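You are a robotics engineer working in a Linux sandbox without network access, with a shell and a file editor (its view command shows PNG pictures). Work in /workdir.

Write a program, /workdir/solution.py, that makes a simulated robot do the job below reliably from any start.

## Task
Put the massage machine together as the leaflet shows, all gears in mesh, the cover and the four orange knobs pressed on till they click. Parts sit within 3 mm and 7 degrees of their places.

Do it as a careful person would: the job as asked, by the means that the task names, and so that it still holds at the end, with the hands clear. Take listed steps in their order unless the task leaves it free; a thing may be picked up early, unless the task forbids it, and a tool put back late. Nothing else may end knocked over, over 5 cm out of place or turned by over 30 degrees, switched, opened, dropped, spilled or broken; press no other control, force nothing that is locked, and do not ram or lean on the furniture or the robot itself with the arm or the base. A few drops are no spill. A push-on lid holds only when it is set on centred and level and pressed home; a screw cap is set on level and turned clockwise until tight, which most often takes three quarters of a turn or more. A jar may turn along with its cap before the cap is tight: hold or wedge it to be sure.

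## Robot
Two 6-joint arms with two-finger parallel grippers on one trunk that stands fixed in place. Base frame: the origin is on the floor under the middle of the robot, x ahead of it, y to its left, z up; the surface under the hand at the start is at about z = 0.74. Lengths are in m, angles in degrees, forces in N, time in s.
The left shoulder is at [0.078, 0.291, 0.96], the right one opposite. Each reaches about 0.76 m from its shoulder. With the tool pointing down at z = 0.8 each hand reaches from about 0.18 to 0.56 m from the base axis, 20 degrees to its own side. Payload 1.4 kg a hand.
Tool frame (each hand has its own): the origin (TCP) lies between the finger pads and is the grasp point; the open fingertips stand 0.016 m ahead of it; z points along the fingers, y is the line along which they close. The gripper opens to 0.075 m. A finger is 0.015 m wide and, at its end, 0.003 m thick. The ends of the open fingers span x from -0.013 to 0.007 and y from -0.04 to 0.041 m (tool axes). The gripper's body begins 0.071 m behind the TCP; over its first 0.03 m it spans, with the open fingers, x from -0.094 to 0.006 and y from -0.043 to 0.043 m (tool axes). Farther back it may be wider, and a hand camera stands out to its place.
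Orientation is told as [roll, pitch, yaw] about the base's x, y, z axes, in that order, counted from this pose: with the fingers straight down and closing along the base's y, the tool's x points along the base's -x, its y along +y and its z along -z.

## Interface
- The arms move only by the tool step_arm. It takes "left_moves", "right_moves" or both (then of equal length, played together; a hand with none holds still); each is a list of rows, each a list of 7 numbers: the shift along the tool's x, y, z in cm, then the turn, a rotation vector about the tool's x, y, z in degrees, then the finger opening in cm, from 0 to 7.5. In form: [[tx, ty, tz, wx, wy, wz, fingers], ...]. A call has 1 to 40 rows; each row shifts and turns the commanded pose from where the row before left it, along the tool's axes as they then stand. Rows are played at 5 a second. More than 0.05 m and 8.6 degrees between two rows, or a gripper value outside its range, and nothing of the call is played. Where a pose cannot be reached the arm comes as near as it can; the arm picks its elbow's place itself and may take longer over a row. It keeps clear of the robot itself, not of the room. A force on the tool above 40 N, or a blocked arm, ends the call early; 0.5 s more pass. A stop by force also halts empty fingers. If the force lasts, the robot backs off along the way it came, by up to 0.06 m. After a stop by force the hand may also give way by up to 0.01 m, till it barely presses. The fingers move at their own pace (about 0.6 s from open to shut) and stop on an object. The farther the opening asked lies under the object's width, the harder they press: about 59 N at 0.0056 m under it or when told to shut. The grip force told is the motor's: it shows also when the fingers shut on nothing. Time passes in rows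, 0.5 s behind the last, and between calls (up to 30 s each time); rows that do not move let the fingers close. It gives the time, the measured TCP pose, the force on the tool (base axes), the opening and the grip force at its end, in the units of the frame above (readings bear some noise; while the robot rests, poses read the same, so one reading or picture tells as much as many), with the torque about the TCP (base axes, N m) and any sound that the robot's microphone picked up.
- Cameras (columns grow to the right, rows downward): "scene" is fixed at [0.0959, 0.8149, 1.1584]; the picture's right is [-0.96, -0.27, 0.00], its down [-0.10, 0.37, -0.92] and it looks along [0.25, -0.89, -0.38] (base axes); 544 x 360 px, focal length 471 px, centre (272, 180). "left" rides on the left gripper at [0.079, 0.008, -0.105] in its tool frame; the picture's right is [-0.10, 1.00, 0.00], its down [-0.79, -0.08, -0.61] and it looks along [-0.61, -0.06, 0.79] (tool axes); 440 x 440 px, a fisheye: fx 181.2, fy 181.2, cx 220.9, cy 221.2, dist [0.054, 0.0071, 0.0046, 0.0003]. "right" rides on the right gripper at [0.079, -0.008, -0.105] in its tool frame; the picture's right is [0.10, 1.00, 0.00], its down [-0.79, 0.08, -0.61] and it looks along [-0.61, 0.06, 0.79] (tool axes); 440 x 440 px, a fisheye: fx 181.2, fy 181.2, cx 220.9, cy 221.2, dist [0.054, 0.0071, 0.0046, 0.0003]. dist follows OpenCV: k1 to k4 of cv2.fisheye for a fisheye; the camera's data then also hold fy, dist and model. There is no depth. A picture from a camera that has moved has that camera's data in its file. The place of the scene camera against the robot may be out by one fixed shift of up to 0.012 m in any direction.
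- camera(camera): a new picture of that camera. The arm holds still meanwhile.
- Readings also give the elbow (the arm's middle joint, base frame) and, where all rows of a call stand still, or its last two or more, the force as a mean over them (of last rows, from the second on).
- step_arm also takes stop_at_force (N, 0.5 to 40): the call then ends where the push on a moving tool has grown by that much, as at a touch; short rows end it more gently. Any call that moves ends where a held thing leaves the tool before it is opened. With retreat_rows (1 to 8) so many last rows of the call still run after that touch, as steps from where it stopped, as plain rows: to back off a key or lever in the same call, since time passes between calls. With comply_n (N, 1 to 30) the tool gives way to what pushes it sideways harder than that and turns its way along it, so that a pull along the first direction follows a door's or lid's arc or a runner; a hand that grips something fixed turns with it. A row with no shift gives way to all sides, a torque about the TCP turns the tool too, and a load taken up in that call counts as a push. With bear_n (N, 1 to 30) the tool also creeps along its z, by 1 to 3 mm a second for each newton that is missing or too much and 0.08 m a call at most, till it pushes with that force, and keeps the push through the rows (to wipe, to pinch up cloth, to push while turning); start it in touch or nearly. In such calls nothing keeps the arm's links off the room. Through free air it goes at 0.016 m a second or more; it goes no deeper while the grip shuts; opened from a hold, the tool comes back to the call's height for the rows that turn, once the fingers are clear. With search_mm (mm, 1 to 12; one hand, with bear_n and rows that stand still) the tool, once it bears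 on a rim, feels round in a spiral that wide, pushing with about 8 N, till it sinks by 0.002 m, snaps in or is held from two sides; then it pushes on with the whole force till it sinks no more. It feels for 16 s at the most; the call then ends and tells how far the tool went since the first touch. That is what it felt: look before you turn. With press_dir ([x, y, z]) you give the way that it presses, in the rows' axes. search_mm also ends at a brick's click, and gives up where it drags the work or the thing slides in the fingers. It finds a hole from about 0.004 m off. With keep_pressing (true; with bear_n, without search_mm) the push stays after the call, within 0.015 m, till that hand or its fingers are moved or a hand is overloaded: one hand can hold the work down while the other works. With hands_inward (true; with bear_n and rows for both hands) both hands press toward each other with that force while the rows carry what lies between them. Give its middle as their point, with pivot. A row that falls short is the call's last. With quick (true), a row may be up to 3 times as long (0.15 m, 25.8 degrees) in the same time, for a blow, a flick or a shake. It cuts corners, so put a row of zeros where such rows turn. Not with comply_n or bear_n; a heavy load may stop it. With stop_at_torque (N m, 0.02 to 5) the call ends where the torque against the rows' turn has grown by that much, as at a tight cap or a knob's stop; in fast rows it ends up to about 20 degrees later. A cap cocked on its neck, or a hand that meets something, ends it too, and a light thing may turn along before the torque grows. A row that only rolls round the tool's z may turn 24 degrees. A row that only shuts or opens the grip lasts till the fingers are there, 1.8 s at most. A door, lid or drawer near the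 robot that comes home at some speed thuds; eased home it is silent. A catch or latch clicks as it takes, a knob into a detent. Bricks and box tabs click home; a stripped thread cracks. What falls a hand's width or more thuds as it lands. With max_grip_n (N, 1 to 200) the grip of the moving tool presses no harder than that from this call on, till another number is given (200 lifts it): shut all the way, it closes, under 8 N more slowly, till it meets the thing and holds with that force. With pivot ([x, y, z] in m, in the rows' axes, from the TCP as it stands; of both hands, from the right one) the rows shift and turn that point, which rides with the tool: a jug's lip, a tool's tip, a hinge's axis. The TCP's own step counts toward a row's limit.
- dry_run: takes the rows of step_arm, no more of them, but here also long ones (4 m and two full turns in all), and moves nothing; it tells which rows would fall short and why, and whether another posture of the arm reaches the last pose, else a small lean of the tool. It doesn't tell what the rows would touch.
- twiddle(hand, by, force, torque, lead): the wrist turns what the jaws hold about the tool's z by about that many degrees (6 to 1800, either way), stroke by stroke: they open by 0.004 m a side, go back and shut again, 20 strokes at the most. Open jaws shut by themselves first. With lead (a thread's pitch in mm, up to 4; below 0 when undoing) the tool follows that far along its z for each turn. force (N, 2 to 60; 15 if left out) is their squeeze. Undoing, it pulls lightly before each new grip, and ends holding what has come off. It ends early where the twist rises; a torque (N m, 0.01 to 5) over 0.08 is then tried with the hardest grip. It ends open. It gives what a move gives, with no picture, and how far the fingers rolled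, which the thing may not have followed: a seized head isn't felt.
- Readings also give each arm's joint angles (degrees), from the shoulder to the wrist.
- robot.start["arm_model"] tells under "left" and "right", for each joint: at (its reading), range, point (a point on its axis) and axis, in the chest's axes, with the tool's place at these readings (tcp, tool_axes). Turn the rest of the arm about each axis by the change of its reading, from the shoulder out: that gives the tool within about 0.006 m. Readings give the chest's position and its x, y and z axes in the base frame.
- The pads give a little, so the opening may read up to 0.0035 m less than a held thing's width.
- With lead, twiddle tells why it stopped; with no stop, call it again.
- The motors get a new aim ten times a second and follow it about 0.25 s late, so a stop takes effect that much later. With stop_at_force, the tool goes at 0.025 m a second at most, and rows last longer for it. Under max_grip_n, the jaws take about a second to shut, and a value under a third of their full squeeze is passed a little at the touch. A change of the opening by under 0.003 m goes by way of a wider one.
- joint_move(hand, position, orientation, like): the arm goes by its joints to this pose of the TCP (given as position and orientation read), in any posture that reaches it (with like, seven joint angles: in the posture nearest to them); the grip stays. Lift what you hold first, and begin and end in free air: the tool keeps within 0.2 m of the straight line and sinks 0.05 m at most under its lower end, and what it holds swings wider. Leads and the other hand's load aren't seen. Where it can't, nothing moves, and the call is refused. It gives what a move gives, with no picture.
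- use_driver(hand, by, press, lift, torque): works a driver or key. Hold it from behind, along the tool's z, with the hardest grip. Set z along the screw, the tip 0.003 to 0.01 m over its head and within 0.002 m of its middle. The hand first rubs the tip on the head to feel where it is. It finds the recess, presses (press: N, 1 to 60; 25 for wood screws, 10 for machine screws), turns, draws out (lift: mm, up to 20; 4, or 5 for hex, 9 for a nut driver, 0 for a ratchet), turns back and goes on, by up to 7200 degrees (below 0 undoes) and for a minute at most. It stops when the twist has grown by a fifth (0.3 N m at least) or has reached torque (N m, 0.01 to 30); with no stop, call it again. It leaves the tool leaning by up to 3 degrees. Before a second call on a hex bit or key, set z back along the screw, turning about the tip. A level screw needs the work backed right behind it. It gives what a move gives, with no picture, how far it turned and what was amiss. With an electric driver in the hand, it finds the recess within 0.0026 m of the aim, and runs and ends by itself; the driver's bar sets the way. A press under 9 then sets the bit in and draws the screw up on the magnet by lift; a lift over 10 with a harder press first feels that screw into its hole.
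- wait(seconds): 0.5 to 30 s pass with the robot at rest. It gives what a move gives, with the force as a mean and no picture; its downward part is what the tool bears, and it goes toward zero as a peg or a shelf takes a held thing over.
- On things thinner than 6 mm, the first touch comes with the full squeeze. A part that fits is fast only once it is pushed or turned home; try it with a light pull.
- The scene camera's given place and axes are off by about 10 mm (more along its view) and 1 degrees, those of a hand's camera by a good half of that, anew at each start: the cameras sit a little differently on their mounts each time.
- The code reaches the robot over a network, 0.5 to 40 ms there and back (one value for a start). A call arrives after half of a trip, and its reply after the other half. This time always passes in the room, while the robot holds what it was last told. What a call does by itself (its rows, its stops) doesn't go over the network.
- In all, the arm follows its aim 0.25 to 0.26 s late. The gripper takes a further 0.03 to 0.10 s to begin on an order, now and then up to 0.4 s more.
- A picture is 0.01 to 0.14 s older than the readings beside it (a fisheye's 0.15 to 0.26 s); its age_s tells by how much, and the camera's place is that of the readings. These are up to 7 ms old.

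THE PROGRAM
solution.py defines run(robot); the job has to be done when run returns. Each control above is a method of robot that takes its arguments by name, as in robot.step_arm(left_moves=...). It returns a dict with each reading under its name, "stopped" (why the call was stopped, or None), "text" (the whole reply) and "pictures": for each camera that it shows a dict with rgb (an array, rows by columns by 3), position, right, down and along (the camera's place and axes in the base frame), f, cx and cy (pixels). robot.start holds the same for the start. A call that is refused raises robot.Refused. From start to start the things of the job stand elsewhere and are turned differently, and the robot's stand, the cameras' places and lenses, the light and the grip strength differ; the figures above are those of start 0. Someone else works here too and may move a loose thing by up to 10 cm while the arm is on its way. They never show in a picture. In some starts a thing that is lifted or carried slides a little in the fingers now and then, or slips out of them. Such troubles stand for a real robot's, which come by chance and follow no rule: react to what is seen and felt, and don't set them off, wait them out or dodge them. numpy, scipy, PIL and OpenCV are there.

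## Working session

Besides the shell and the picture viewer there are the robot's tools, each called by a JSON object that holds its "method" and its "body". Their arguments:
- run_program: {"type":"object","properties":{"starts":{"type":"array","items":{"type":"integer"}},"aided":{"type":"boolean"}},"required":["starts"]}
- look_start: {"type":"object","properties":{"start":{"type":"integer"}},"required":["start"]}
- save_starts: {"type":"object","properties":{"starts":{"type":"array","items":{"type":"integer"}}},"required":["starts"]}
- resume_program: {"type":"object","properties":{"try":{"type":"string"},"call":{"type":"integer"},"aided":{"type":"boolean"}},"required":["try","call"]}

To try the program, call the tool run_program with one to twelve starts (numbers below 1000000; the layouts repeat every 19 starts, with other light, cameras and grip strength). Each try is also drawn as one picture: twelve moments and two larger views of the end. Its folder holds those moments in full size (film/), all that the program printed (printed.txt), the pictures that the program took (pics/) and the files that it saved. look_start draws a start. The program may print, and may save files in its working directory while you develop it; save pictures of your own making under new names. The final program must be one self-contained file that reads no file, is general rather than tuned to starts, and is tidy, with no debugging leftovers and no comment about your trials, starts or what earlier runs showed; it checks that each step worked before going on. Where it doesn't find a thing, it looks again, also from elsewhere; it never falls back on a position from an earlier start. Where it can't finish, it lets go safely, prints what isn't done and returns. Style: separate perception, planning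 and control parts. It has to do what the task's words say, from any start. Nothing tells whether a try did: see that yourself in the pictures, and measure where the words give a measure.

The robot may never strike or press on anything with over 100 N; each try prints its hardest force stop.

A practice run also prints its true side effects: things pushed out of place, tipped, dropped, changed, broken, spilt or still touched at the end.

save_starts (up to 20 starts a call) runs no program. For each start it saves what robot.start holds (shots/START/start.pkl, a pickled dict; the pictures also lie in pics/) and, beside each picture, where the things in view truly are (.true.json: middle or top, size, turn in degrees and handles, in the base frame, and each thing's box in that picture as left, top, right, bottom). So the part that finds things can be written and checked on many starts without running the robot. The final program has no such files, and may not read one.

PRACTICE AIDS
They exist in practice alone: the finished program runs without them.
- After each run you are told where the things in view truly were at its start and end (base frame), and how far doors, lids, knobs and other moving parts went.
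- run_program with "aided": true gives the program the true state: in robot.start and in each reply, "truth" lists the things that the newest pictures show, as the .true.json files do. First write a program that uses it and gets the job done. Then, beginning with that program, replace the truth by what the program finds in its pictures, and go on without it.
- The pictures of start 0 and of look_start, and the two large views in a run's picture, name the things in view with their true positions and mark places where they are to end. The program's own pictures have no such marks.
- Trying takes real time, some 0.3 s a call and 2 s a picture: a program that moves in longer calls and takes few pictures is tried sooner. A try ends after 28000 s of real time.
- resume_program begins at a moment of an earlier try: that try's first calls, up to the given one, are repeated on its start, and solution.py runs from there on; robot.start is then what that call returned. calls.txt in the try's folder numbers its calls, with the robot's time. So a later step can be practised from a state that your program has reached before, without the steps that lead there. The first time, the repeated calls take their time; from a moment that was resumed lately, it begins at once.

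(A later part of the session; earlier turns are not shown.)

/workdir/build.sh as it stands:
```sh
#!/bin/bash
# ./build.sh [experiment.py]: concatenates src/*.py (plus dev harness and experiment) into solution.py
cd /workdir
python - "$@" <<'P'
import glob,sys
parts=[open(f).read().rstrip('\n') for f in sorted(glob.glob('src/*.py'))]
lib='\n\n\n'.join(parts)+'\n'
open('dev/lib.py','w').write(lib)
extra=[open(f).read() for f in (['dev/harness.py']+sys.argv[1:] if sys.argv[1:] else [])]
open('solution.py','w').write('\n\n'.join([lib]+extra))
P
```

{"method": "run_program", "body": {"starts": [136,137,138,139,140,141,142,143,144,145,146,147]}}

```text
start 136: the program ran to its end; ended at 601 s after 401 calls; force stops 0; side effects: none; picture: runs/035_start136/film.png
truly, at the start (base frame, m): machine housing middle [0.312, 0.049, 0.765], turned -88.0 degrees; gear motor middle [0.435, 0.051, 0.76], turned -83.0 degrees; battery pack middle [0.544, -0.244, 0.757], turned -5.0 degrees; idler gear middle [0.474, 0.215, 0.75], turned -73.0 degrees; drive gear middle [0.463, 0.127, 0.761], turned -75.0 degrees; kneading disc middle [0.352, 0.252, 0.751], turned -90.0 degrees; idler gear middle [0.445, -0.233, 0.75], turned -77.0 degrees; drive gear middle [0.458, -0.145, 0.761], turned -114.0 degrees; kneading disc middle [0.226, 0.304, 0.751], turned -17.0 degrees; massage knob middle [0.537, 0.279, 0.753], turned -67.0 degrees; massage knob middle [0.179, 0.139, 0.753], turned 106.0 degrees; massage knob middle [0.206, 0.213, 0.753], turned 65.0 degrees; massage knob middle [0.188, -0.021, 0.753], turned 20.0 degrees; machine cover middle [0.267, -0.185, 0.752], turned 4.0 degrees; green plug middle [0.409, -0.624, 0.748], turned 1.0 degrees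; machine leaflet middle [0.642, 0.022, 0.873], turned -84.0 degrees
truly, at the end (base frame, m): machine housing middle [0.312, 0.049, 0.765], turned -88.0 degrees; kneading disc middle [0.309, 0.109, 0.809], turned -87.0 degrees; kneading disc middle [0.314, -0.011, 0.809], turned 12.0 degrees; massage knob middle [0.31, 0.081, 0.819], turned 147.0 degrees; massage knob middle [0.307, 0.138, 0.819], turned -27.0 degrees; massage knob middle [0.342, -0.006, 0.819], turned 69.0 degrees; massage knob middle [0.286, -0.017, 0.819], turned 56.0 degrees; machine cover middle [0.312, 0.049, 0.798], turned -87.0 degrees; green plug middle [0.409, -0.624, 0.748], turned 1.0 degrees; black plug middle [0.493, -0.626, 0.748], turned 1.0 degrees; yellow plug middle [0.579, -0.624, 0.748], turned 179.0 degrees

start 137: the program ran to its end; ended at 515 s after 349 calls; force stops 0; side effects: none; picture: runs/035_start137/film.png
truly, at the start (base frame, m): machine housing middle [0.409, 0.04, 0.765], turned -89.0 degrees; gear motor middle [0.568, -0.153, 0.76], turned 102.0 degrees; battery pack middle [0.632, -0.214, 0.757], turned -175.0 degrees; idler gear middle [0.41, 0.362, 0.75], turned 154.0 degrees; drive gear middle [0.535, 0.332, 0.761], turned -59.0 degrees; kneading disc middle [0.445, 0.218, 0.751], turned -90.0 degrees; idler gear middle [0.549, -0.099, 0.75], turned -175.0 degrees; drive gear middle [0.55, 0.008, 0.761], turned 110.0 degrees; kneading disc middle [0.33, 0.215, 0.751], turned -87.0 degrees; massage knob middle [0.55, 0.146, 0.753], turned -13.0 degrees; massage knob middle [0.274, 0.11, 0.753], turned 75.0 degrees; massage knob middle [0.282, 0.036, 0.753], turned 95.0 degrees; massage knob middle [0.284, -0.049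, 0.753], turned 77.0 degrees; machine cover middle [0.384, -0.227, 0.752], turned 83.0 degrees; machine leaflet middle [0.72, 0.049, 0.873], turned -93.0 degrees
truly, at the end (base frame, m): machine housing middle [0.409, 0.04, 0.765], turned -89.0 degrees; kneading disc middle [0.41, -0.02, 0.809], turned -175.0 degrees; kneading disc middle [0.408, 0.101, 0.809], turned 93.0 degrees; massage knob middle [0.438, -0.018, 0.819], turned 62.0 degrees; massage knob middle [0.41, 0.072, 0.819], turned 80.0 degrees; massage knob middle [0.381, -0.023, 0.819], turned -116.0 degrees; massage knob middle [0.407, 0.129, 0.819], turned 139.0 degrees; machine cover middle [0.409, 0.04, 0.798], turned 91.0 degrees; green plug middle [0.509, -0.624, 0.748], turned 1.0 degrees; black plug middle [0.593, -0.626, 0.748], turned 1.0 degrees

start 138: the program ran to its end; ended at 696 s after 466 calls; force stops 0; side effects: none; picture: runs/035_start138/film.png
truly, at the start (base frame, m): machine housing middle [0.345, 0.038, 0.765], turned -89.0 degrees; gear motor middle [0.556, 0.249, 0.76], turned 15.0 degrees; battery pack middle [0.552, -0.145, 0.757], turned -63.0 degrees; idler gear middle [0.492, 0.287, 0.75], turned -76.0 degrees; drive gear middle [0.49, 0.115, 0.761], turned -37.0 degrees; kneading disc middle [0.395, 0.309, 0.751], turned 100.0 degrees; idler gear middle [0.511, -0.235, 0.75], turned -158.0 degrees; drive gear middle [0.457, -0.121, 0.761], turned 1.0 degrees; kneading disc middle [0.264, 0.22, 0.751], turned -90.0 degrees; massage knob middle [0.22, 0.142, 0.753], turned 160.0 degrees; massage knob middle [0.262, 0.302, 0.753], turned -34.0 degrees; massage knob middle [0.231, 0.079, 0.753], turned -49.0 degrees; massage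 knob middle [0.382, 0.213, 0.753], turned -113.0 degrees; machine cover middle [0.35, -0.289, 0.752], turned -2.0 degrees; machine leaflet middle [0.699, 0.025, 0.873], turned -93.0 degrees
truly, at the end (base frame, m): machine housing middle [0.346, 0.038, 0.765], turned -89.0 degrees; kneading disc middle [0.346, -0.023, 0.809], turned 11.0 degrees; kneading disc middle [0.345, 0.098, 0.809], turned -89.0 degrees; massage knob middle [0.374, -0.017, 0.819], turned 131.0 degrees; massage knob middle [0.346, 0.07, 0.819], turned -157.0 degrees; massage knob middle [0.318, -0.028, 0.819], turned 164.0 degrees; massage knob middle [0.345, 0.127, 0.819], turned 161.0 degrees; machine cover middle [0.346, 0.038, 0.798], turned -89.0 degrees; green plug middle [0.459, -0.624, 0.748], turned 1.0 degrees; black plug middle [0.543, -0.626, 0.748], turned 1.0 degrees
Trying again, because the battery is not between the fingers.
Trying again, because the left hand was stopped: out of reach.
Trying again, because the left hand was stopped: out of reach.
Trying again, because the knob was not gripped.

start 139: the program ran to its end; ended at 575 s after 366 calls; force stops 0; side effects: none; picture: runs/035_start139/film.png
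truly, at the start (base frame, m): machine housing middle [0.461, -0.01, 0.765], turned -90.0 degrees; gear motor middle [0.584, 0.042, 0.76], turned -81.0 degrees; battery pack middle [0.647, -0.002, 0.757], turned -110.0 degrees; idler gear middle [0.548, 0.138, 0.75], turned 16.0 degrees; drive gear middle [0.631, 0.133, 0.761], turned -99.0 degrees; kneading disc middle [0.53, 0.233, 0.751], turned 8.0 degrees; idler gear middle [0.607, -0.247, 0.75], turned -40.0 degrees; drive gear middle [0.6, -0.08, 0.761], turned -90.0 degrees; kneading disc middle [0.378, 0.179, 0.751], turned -93.0 degrees; massage knob middle [0.393, 0.257, 0.753], turned -176.0 degrees; massage knob middle [0.345, 0.018, 0.753], turned -24.0 degrees; massage knob middle [0.637, -0.186, 0.753], turned -41.0 degrees; massage knob middle [0.324, -0.108, 0.753], turned -160.0 degrees; machine cover middle [0.434, -0.29, 0.752], turned -20.0 degrees
truly, at the end (base frame, m): machine housing middle [0.461, -0.01, 0.765], turned -90.0 degrees; kneading disc middle [0.461, -0.07, 0.809], turned 13.0 degrees; kneading disc middle [0.461, 0.05, 0.809], turned -94.0 degrees; massage knob middle [0.46, 0.022, 0.819], turned 107.0 degrees; massage knob middle [0.433, -0.076, 0.819], turned -167.0 degrees; massage knob middle [0.489, -0.064, 0.819], turned -20.0 degrees; massage knob middle [0.463, 0.079, 0.819], turned 47.0 degrees; machine cover middle [0.461, -0.01, 0.798], turned -90.0 degrees; green plug middle [0.559, -0.674, 0.748], turned 1.0 degrees

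start 140: the program ran to its end; ended at 786 s after 457 calls; force stops 0; side effects: none; picture: runs/035_start140/film.png
truly, at the start (base frame, m): machine housing middle [0.453, -0.203, 0.765], turned -88.0 degrees; gear motor middle [0.631, 0.106, 0.76], turned 128.0 degrees; battery pack middle [0.611, -0.067, 0.757], turned 3.0 degrees; idler gear middle [0.492, 0.171, 0.75], turned -112.0 degrees; drive gear middle [0.614, 0.015, 0.761], turned 0.0 degrees; kneading disc middle [0.488, 0.025, 0.751], turned -90.0 degrees; idler gear middle [0.595, -0.143, 0.75], turned 126.0 degrees; drive gear middle [0.719, -0.43, 0.761], turned -105.0 degrees; kneading disc middle [0.372, 0.089, 0.751], turned -68.0 degrees; massage knob middle [0.313, -0.175, 0.753], turned 87.0 degrees; massage knob middle [0.398, -0.015, 0.753], turned 37.0 degrees; massage knob middle [0.33, -0.002, 0.753], turned 56.0 degrees; massage knob middle [0.32, -0.119, 0.753], turned -129.0 degrees; machine cover middle [0.474, -0.443, 0.752], turned 171.0 degrees
truly, at the end (base frame, m): machine housing middle [0.453, -0.203, 0.765], turned -88.0 degrees; gear motor middle [0.48, -0.187, 0.767], turned 75.0 degrees; battery pack middle [0.41, -0.205, 0.764], turned 92.0 degrees; idler gear middle [0.453, -0.218, 0.777], turned -176.0 degrees; kneading disc middle [0.455, -0.264, 0.809], turned -172.0 degrees; idler gear middle [0.452, -0.188, 0.777], turned 106.0 degrees; drive gear middle [0.455, -0.264, 0.788], turned -173.0 degrees; kneading disc middle [0.45, -0.143, 0.809], turned 92.0 degrees; massage knob middle [0.427, -0.267, 0.819], turned 12.0 degrees; massage knob middle [0.451, -0.172, 0.819], turned 129.0 degrees; massage knob middle [0.449, -0.115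, 0.819], turned 134.0 degrees; massage knob middle [0.483, -0.26, 0.819], turned 82.0 degrees; machine cover middle [0.453, -0.203, 0.798], turned 92.0 degrees

start 141: the program ran to its end; ended at 572 s after 379 calls; force stops 0; side effects: none; picture: runs/035_start141/film.png
truly, at the start (base frame, m): machine housing middle [0.311, -0.06, 0.765], turned -90.0 degrees; gear motor middle [0.472, -0.017, 0.76], turned -95.0 degrees; battery pack middle [0.503, -0.251, 0.757], turned 111.0 degrees; idler gear middle [0.443, 0.209, 0.75], turned -81.0 degrees; drive gear middle [0.458, 0.115, 0.761], turned -32.0 degrees; kneading disc middle [0.338, 0.125, 0.751], turned -90.0 degrees; idler gear middle [0.506, -0.322, 0.75], turned 123.0 degrees; drive gear middle [0.466, -0.174, 0.761], turned -91.0 degrees; kneading disc middle [0.227, 0.135, 0.751], turned -102.0 degrees; massage knob middle [0.238, 0.24, 0.753], turned -2.0 degrees; massage knob middle [0.19, -0.021, 0.753], turned 100.0 degrees; massage knob middle [0.281, -0.206, 0.753], turned -147.0 degrees; massage knob middle [0.21, -0.328, 0.753], turned 80.0 degrees; machine cover middle [0.348, -0.371, 0.752], turned 73.0 degrees; machine leaflet middle [0.639, 0.045, 0.873], turned -95.0 degrees
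truly, at the end (base frame, m): machine housing middle [0.311, -0.06, 0.765], turned -90.0 degrees; kneading disc middle [0.311, 0.0, 0.809], turned -92.0 degrees; kneading disc middle [0.31, -0.12, 0.809], turned -169.0 degrees; massage knob middle [0.282, -0.126, 0.819], turned 137.0 degrees; massage knob middle [0.312, 0.029, 0.819], turned 172.0 degrees; massage knob middle [0.31, -0.028, 0.819], turned 15.0 degrees; massage knob middle [0.338, -0.115, 0.819], turned 81.0 degrees; machine cover middle [0.311, -0.06, 0.798], turned 90.0 degrees; green plug middle [0.409, -0.724, 0.748], turned 1.0 degrees; black plug middle [0.493, -0.726, 0.748], turned 1.0 degrees
Trying again, because the motor is not between the fingers.

start 142: the program ran to its end; ended at 869 s after 437 calls; force stops 0; side effects: none; picture: runs/035_start142/film.png
truly, at the start (base frame, m): machine housing middle [0.508, -0.111, 0.765], turned -88.0 degrees; gear motor middle [0.363, 0.058, 0.76], turned 20.0 degrees; battery pack middle [0.694, -0.258, 0.757], turned 179.0 degrees; idler gear middle [0.446, 0.069, 0.75], turned 137.0 degrees; drive gear middle [0.653, 0.149, 0.761], turned -177.0 degrees; kneading disc middle [0.657, 0.01, 0.751], turned -82.0 degrees; idler gear middle [0.708, -0.386, 0.75], turned 59.0 degrees; drive gear middle [0.662, -0.116, 0.761], turned -20.0 degrees; kneading disc middle [0.418, 0.21, 0.751], turned 115.0 degrees; massage knob middle [0.368, -0.076, 0.753], turned 85.0 degrees; massage knob middle [0.573, 0.176, 0.753], turned -153.0 degrees; massage knob middle [0.377, -0.14, 0.753], turned 106.0 degrees; massage knob middle [0.381, -0.205, 0.753], turned 81.0 degrees; machine cover middle [0.511, -0.377, 0.752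], turned -14.0 degrees
truly, at the end (base frame, m): machine housing middle [0.508, -0.111, 0.765], turned -88.0 degrees; kneading disc middle [0.51, -0.171, 0.809], turned -167.0 degrees; kneading disc middle [0.505, -0.051, 0.809], turned 90.0 degrees; massage knob middle [0.505, -0.079, 0.819], turned -67.0 degrees; massage knob middle [0.538, -0.165, 0.819], turned -149.0 degrees; massage knob middle [0.505, -0.022, 0.819], turned -179.0 degrees; massage knob middle [0.482, -0.177, 0.819], turned 100.0 degrees; machine cover middle [0.508, -0.111, 0.798], turned -88.0 degrees

start 143: the program ran to its end; ended at 507 s after 341 calls; force stops 0; side effects: none; picture: runs/035_start143/film.png
truly, at the start (base frame, m): machine housing middle [0.411, -0.01, 0.765], turned -90.0 degrees; gear motor middle [0.553, 0.002, 0.76], turned -104.0 degrees; battery pack middle [0.541, -0.241, 0.757], turned -22.0 degrees; idler gear middle [0.434, 0.274, 0.75], turned 170.0 degrees; drive gear middle [0.591, 0.273, 0.761], turned 75.0 degrees; kneading disc middle [0.431, 0.179, 0.751], turned -94.0 degrees; idler gear middle [0.49, -0.171, 0.75], turned 59.0 degrees; drive gear middle [0.596, -0.086, 0.761], turned -72.0 degrees; kneading disc middle [0.312, 0.213, 0.751], turned -172.0 degrees; massage knob middle [0.593, 0.197, 0.753], turned 128.0 degrees; massage knob middle [0.296, 0.06, 0.753], turned 34.0 degrees; massage knob middle [0.292, -0.043, 0.753], turned 85.0 degrees; massage knob middle [0.281, -0.118, 0.753], turned 74.0 degrees; machine cover middle [0.347, -0.296, 0.752], turned 174.0 degrees
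truly, at the end (base frame, m): machine housing middle [0.411, -0.01, 0.765], turned -90.0 degrees; kneading disc middle [0.411, 0.05, 0.809], turned -90.0 degrees; kneading disc middle [0.412, -0.07, 0.809], turned 10.0 degrees; massage knob middle [0.383, -0.075, 0.819], turned 132.0 degrees; massage knob middle [0.44, -0.065, 0.819], turned -115.0 degrees; massage knob middle [0.411, 0.079, 0.819], turned 144.0 degrees; massage knob middle [0.411, 0.022, 0.819], turned 147.0 degrees; machine cover middle [0.411, -0.01, 0.798], turned 90.0 degrees; green plug middle [0.509, -0.674, 0.748], turned 1.0 degrees

start 144: the program ran to its end; ended at 572 s after 374 calls; force stops 0; side effects: none; picture: runs/035_start144/film.png
truly, at the start (base frame, m): machine housing middle [0.454, -0.046, 0.765], turned -90.0 degrees; gear motor middle [0.588, -0.023, 0.76], turned -39.0 degrees; battery pack middle [0.723, -0.332, 0.757], turned 137.0 degrees; idler gear middle [0.59, 0.192, 0.75], turned -105.0 degrees; drive gear middle [0.615, 0.108, 0.761], turned -29.0 degrees; kneading disc middle [0.479, 0.175, 0.751], turned -101.0 degrees; idler gear middle [0.619, -0.3, 0.75], turned -91.0 degrees; drive gear middle [0.635, -0.114, 0.761], turned -78.0 degrees; kneading disc middle [0.37, 0.125, 0.751], turned -90.0 degrees; massage knob middle [0.33, 0.018, 0.753], turned 69.0 degrees; massage knob middle [0.317, -0.058, 0.753], turned 122.0 degrees; massage knob middle [0.372, 0.201, 0.753], turned 88.0 degrees; massage knob middle [0.335, -0.13, 0.753], turned 145.0 degrees; machine cover middle [0.46, -0.278, 0.752], turned 9.0 degrees
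truly, at the end (base frame, m): machine housing middle [0.454, -0.046, 0.765], turned -90.0 degrees; kneading disc middle [0.454, -0.106, 0.809], turned -175.0 degrees; kneading disc middle [0.454, 0.014, 0.809], turned -89.0 degrees; massage knob middle [0.425, -0.108, 0.819], turned 81.0 degrees; massage knob middle [0.455, -0.014, 0.819], turned -148.0 degrees; massage knob middle [0.454, 0.043, 0.819], turned -3.0 degrees; massage knob middle [0.482, -0.104, 0.819], turned -8.0 degrees; machine cover middle [0.454, -0.046, 0.798], turned -90.0 degrees

start 145: the program ran to its end; ended at 509 s after 334 calls; force stops 0; side effects: none; picture: runs/035_start145/film.png
truly, at the start (base frame, m): machine housing middle [0.367, -0.024, 0.765], turned -94.0 degrees; gear motor middle [0.553, 0.021, 0.76], turned 173.0 degrees; battery pack middle [0.495, -0.13, 0.757], turned -163.0 degrees; idler gear middle [0.551, 0.106, 0.75], turned 120.0 degrees; drive gear middle [0.488, 0.291, 0.761], turned -159.0 degrees; kneading disc middle [0.383, 0.175, 0.751], turned -95.0 degrees; idler gear middle [0.491, -0.198, 0.75], turned 143.0 degrees; drive gear middle [0.644, -0.268, 0.761], turned -59.0 degrees; kneading disc middle [0.251, 0.182, 0.751], turned -92.0 degrees; massage knob middle [0.394, 0.26, 0.753], turned 55.0 degrees; massage knob middle [0.525, 0.171, 0.753], turned -96.0 degrees; massage knob middle [0.222, -0.021, 0.753], turned 101.0 degrees; massage knob middle [0.224, -0.178, 0.753], turned 31.0 degrees; machine cover middle [0.347, -0.289, 0.752], turned 92.0 degrees; machine leaflet middle [0.697, 0.015, 0.873], turned -91.0 degrees
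truly, at the end (base frame, m): machine housing middle [0.401, 0.003, 0.765], turned -96.0 degrees; kneading disc middle [0.407, 0.063, 0.809], turned -97.0 degrees; kneading disc middle [0.394, -0.057, 0.809], turned -178.0 degrees; massage knob middle [0.411, 0.091, 0.819], turned -43.0 degrees; massage knob middle [0.404, 0.035, 0.819], turned 136.0 degrees; massage knob middle [0.365, -0.057, 0.819], turned -42.0 degrees; massage knob middle [0.422, -0.056, 0.819], turned 10.0 degrees; machine cover middle [0.401, 0.003, 0.798], turned 84.0 degrees; green plug middle [0.459, -0.674, 0.748], turned 1.0 degrees; black plug middle [0.543, -0.676, 0.748], turned 1.0 degrees

start 146: the program ran to its end; ended at 610 s after 392 calls; force stops 0; side effects: none; picture: runs/035_start146/film.png
truly, at the start (base frame, m): machine housing middle [0.361, -0.01, 0.765], turned -90.0 degrees; gear motor middle [0.545, 0.192, 0.76], turned 43.0 degrees; battery pack middle [0.494, -0.338, 0.757], turned -88.0 degrees; idler gear middle [0.498, -0.071, 0.75], turned 83.0 degrees; drive gear middle [0.509, 0.093, 0.761], turned -95.0 degrees; kneading disc middle [0.42, 0.329, 0.751], turned 179.0 degrees; idler gear middle [0.595, -0.289, 0.75], turned 113.0 degrees; drive gear middle [0.508, -0.163, 0.761], turned -35.0 degrees; kneading disc middle [0.257, 0.177, 0.751], turned -89.0 degrees; massage knob middle [0.339, 0.301, 0.753], turned -147.0 degrees; massage knob middle [0.382, 0.15, 0.753], turned -13.0 degrees; massage knob middle [0.226, -0.018, 0.753], turned -35.0 degrees; massage knob middle [0.248, -0.086, 0.753], turned 96.0 degrees; machine cover middle [0.324, -0.217, 0.752], turned -2.0 degrees; machine leaflet middle [0.697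, 0.056, 0.873], turned -89.0 degrees
truly, at the end (base frame, m): machine housing middle [0.361, -0.01, 0.765], turned -90.0 degrees; kneading disc middle [0.36, -0.07, 0.809], turned -173.0 degrees; kneading disc middle [0.361, 0.05, 0.809], turned -92.0 degrees; massage knob middle [0.362, 0.079, 0.819], turned 121.0 degrees; massage knob middle [0.36, 0.022, 0.819], turned -166.0 degrees; massage knob middle [0.332, -0.074, 0.819], turned 58.0 degrees; massage knob middle [0.389, -0.066, 0.819], turned 79.0 degrees; machine cover middle [0.361, -0.01, 0.798], turned -90.0 degrees; green plug middle [0.459, -0.674, 0.748], turned 1.0 degrees; black plug middle [0.543, -0.676, 0.748], turned 1.0 degrees
Trying again, because the disc is no longer in its place.

start 147: the program ran to its end; ended at 1048 s after 639 calls; force stops 0; side effects: none; picture: runs/035_start147/film.png
truly, at the start (base frame, m): machine housing middle [0.405, 0.078, 0.765], turned -91.0 degrees; gear motor middle [0.518, 0.092, 0.76], turned -108.0 degrees; battery pack middle [0.574, -0.128, 0.757], turned 83.0 degrees; idler gear middle [0.585, 0.072, 0.75], turned -58.0 degrees; drive gear middle [0.579, 0.201, 0.761], turned -91.0 degrees; kneading disc middle [0.484, 0.302, 0.751], turned -178.0 degrees; idler gear middle [0.628, -0.219, 0.75], turned -59.0 degrees; drive gear middle [0.564, -0.019, 0.761], turned 174.0 degrees; kneading disc middle [0.407, 0.439, 0.751], turned 173.0 degrees; massage knob middle [0.333, 0.321, 0.753], turned 57.0 degrees; massage knob middle [0.277, 0.204, 0.753], turned -166.0 degrees; massage knob middle [0.28, 0.113, 0.753], turned 117.0 degrees; massage knob middle [0.276, 0.028, 0.753], turned 103.0 degrees; machine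 cover middle [0.37, -0.148, 0.752], turned -3.0 degrees
truly, at the end (base frame, m): machine housing middle [0.382, 0.119, 0.765], turned -91.0 degrees; kneading disc middle [0.382, 0.06, 0.809], turned -172.0 degrees; kneading disc middle [0.383, 0.179, 0.809], turned -92.0 degrees; massage knob middle [0.382, 0.151, 0.819], turned -18.0 degrees; massage knob middle [0.277, 0.204, 0.753], turned -166.0 degrees; massage knob middle [0.354, 0.055, 0.819], turned -48.0 degrees; massage knob middle [0.384, 0.208, 0.819], turned 144.0 degrees; machine cover middle [0.382, 0.119, 0.798], turned 90.0 degrees
Trying again, because no knob was found within reach.
Trying again, because no knob was found within reach.
Trying again, because no knob was found within reach.
Trying again, because no knob was found within reach.
Trying again, because no knob was found within reach.
Trying again, because no knob was found within reach.
Trying again, because no knob was found within reach.
Trying again, because no knob was found within reach.
Trying again, because no knob was found within reach.
Stopped, because no knob was found within reach. Not in place: knob.
```

View /workdir/runs/035_start147/film.png

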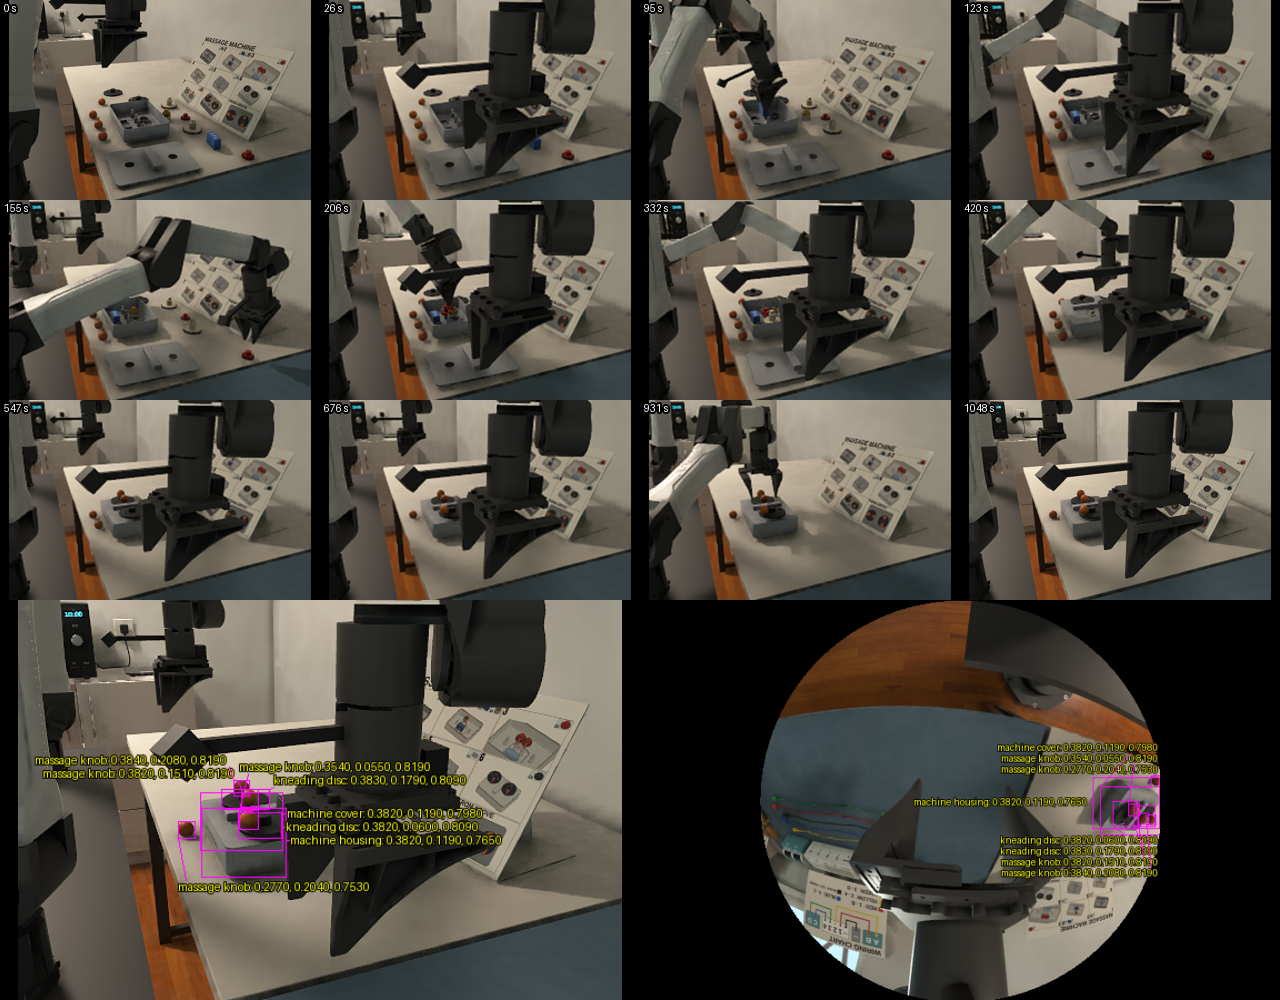

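```bash
cd /workdir; cat runs/035_start147/printed.txt; wc -l runs/035_start147/calls.txt; sed -n 1,8p runs/035_start147/calls.txt | cut -c1-200; ls runs/035_start147 runs/035_start147/pics | head -20; cat dev/plansim.py
```

```text
Trying again, because no knob was found within reach.
Trying again, because no knob was found within reach.
Trying again, because no knob was found within reach.
Trying again, because no knob was found within reach.
Trying again, because no knob was found within reach.
Trying again, because no knob was found within reach.
Trying again, because no knob was found within reach.
Trying again, because no knob was found within reach.
Trying again, because no knob was found within reach.
Stopped, because no knob was found within reach. Not in place: knob.
639 runs/035_start147/calls.txt
1 0.5 s camera
2 1.5 s camera
3 5.5 s step_arm
4 8.6 s step_arm
5 8.6 s camera
6 11.8 s step_arm
7 11.8 s camera
8 14.2 s step_arm
runs/035_start147:
calls.txt
film
film.png
pics
printed.txt
solution.py

runs/035_start147/pics:
000_left.json
000_left.png
000_right.json
000_right.png
000_scene.json
000_scene.png
001_left.json
001_left.png
002_right.json
002_right.png
006_left.json
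import sys;sys.path.insert(0,'/workdir/dev')
from stock import *
import os,glob,time
def cached(run,s):
    f=f'/workdir/tmp/scene_{run}_{s}.pkl'
    if not os.path.exists(f):
        L,N=loadrun(run,s)
        k=next(i for i,n in enumerate(N) if n['loose'])
        sc,P=survey(run,s,0,k)
        pickle.dump((sc.leaflet,sc.platform,N[k]['housing'],N[k]['loose']),open(f,'wb'))
    return pickle.load(open(f,'rb'))
def scene(run,s,seed=0):
    leaf,plat,h,loose=cached(run,s)
    sc=Scene();sc.leaflet,sc.platform=leaf,plat;sc.calibration.state[72:]=h[0,3],h[1,3],yaw_of(h)
    sc.loose=[Part(KN[k],p) for k,p in loose];sc.machine_found=True
    sc.footing=[pt[:2] for p in sc.loose for pt in np.vstack(p.hulls())]
    if seed:
        r=np.random.default_rng(seed);sp=Calibration.ARM_SPREAD*1;sp[30:]=0;sp[6]=7
        for a in (0,36): sc.calibration.state[a:a+36]+=r.uniform(-1.5,1.5,36)*sp
    return sc
class FakeJob(Job):
    def __init__(s,sc):
        s.scene=sc;s.planner=Planner(sc);s.steps=leaflet_steps();s.failed=[];s.out=[]
    def fetch(s,kind,make):
        t=time.time();plans=sorted(make(),key=lambda p:p.cost)
        if not plans: raise Lost(kind.name+str([p.place[:2,3].round() for p in s.scene.loose if p.kind is kind]))
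        p=plans[0];s.out.append(f"{kind.name[:3]}{p.hand[0].upper()}{p.lean/DEG:.0f}{'*' if p.stops else ''}"+(f"({p.cost:.0f})" if p.cost>5 else ''))
        if p.stops:
            p.part.place=p.stops[s.planner.best_turn(p,p.held(),p.stops) or 0]
        else:
            s.scene.loose.remove(p.part);p.part.place=p.seat.goal();p.seat.part=p.part;p.seat.done=True;s.scene.mounted.append(p.part)
        if len(s.out)>30: raise Lost('loop')
def sim(run,s,seed):
    j=FakeJob(scene(run,s,seed))
    try:
        for seats in j.steps:
            if seats[0].kind in (DRIVE,COVER): j.clear_the_way()
            for seat in seats: j.fill(seat)
    except Lost as e: j.out.append('FAIL '+str(e))
    return j.out
ALL=[(21,s) for s in (0,3,7,10,11,13)]+[(22,s) for s in (1,2,4,5,6,8,9,12,15,16,17,18)]+[(23,s) for s in (14,28,9)]
if __name__=='__main__':
    from multiprocessing import Pool
    seeds=[int(a) for a in sys.argv[1].split(',')]
    todo=[(r,s,k) for r,s in ALL if not sys.argv[2:] or str(s) in sys.argv[2:] for k in seeds]
    with Pool(2) as pool:
        for t,o in zip(todo,pool.starmap(sim,todo,1)): print(t,' '.join(o),flush=True)
```

```bash
cd /workdir; echo "SURVEYS=3" > dev/x24.py; ./build.sh dev/x24.py; python -c "import ast;ast.parse(open('solution.py').read())"
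```

```text
(no output)
```

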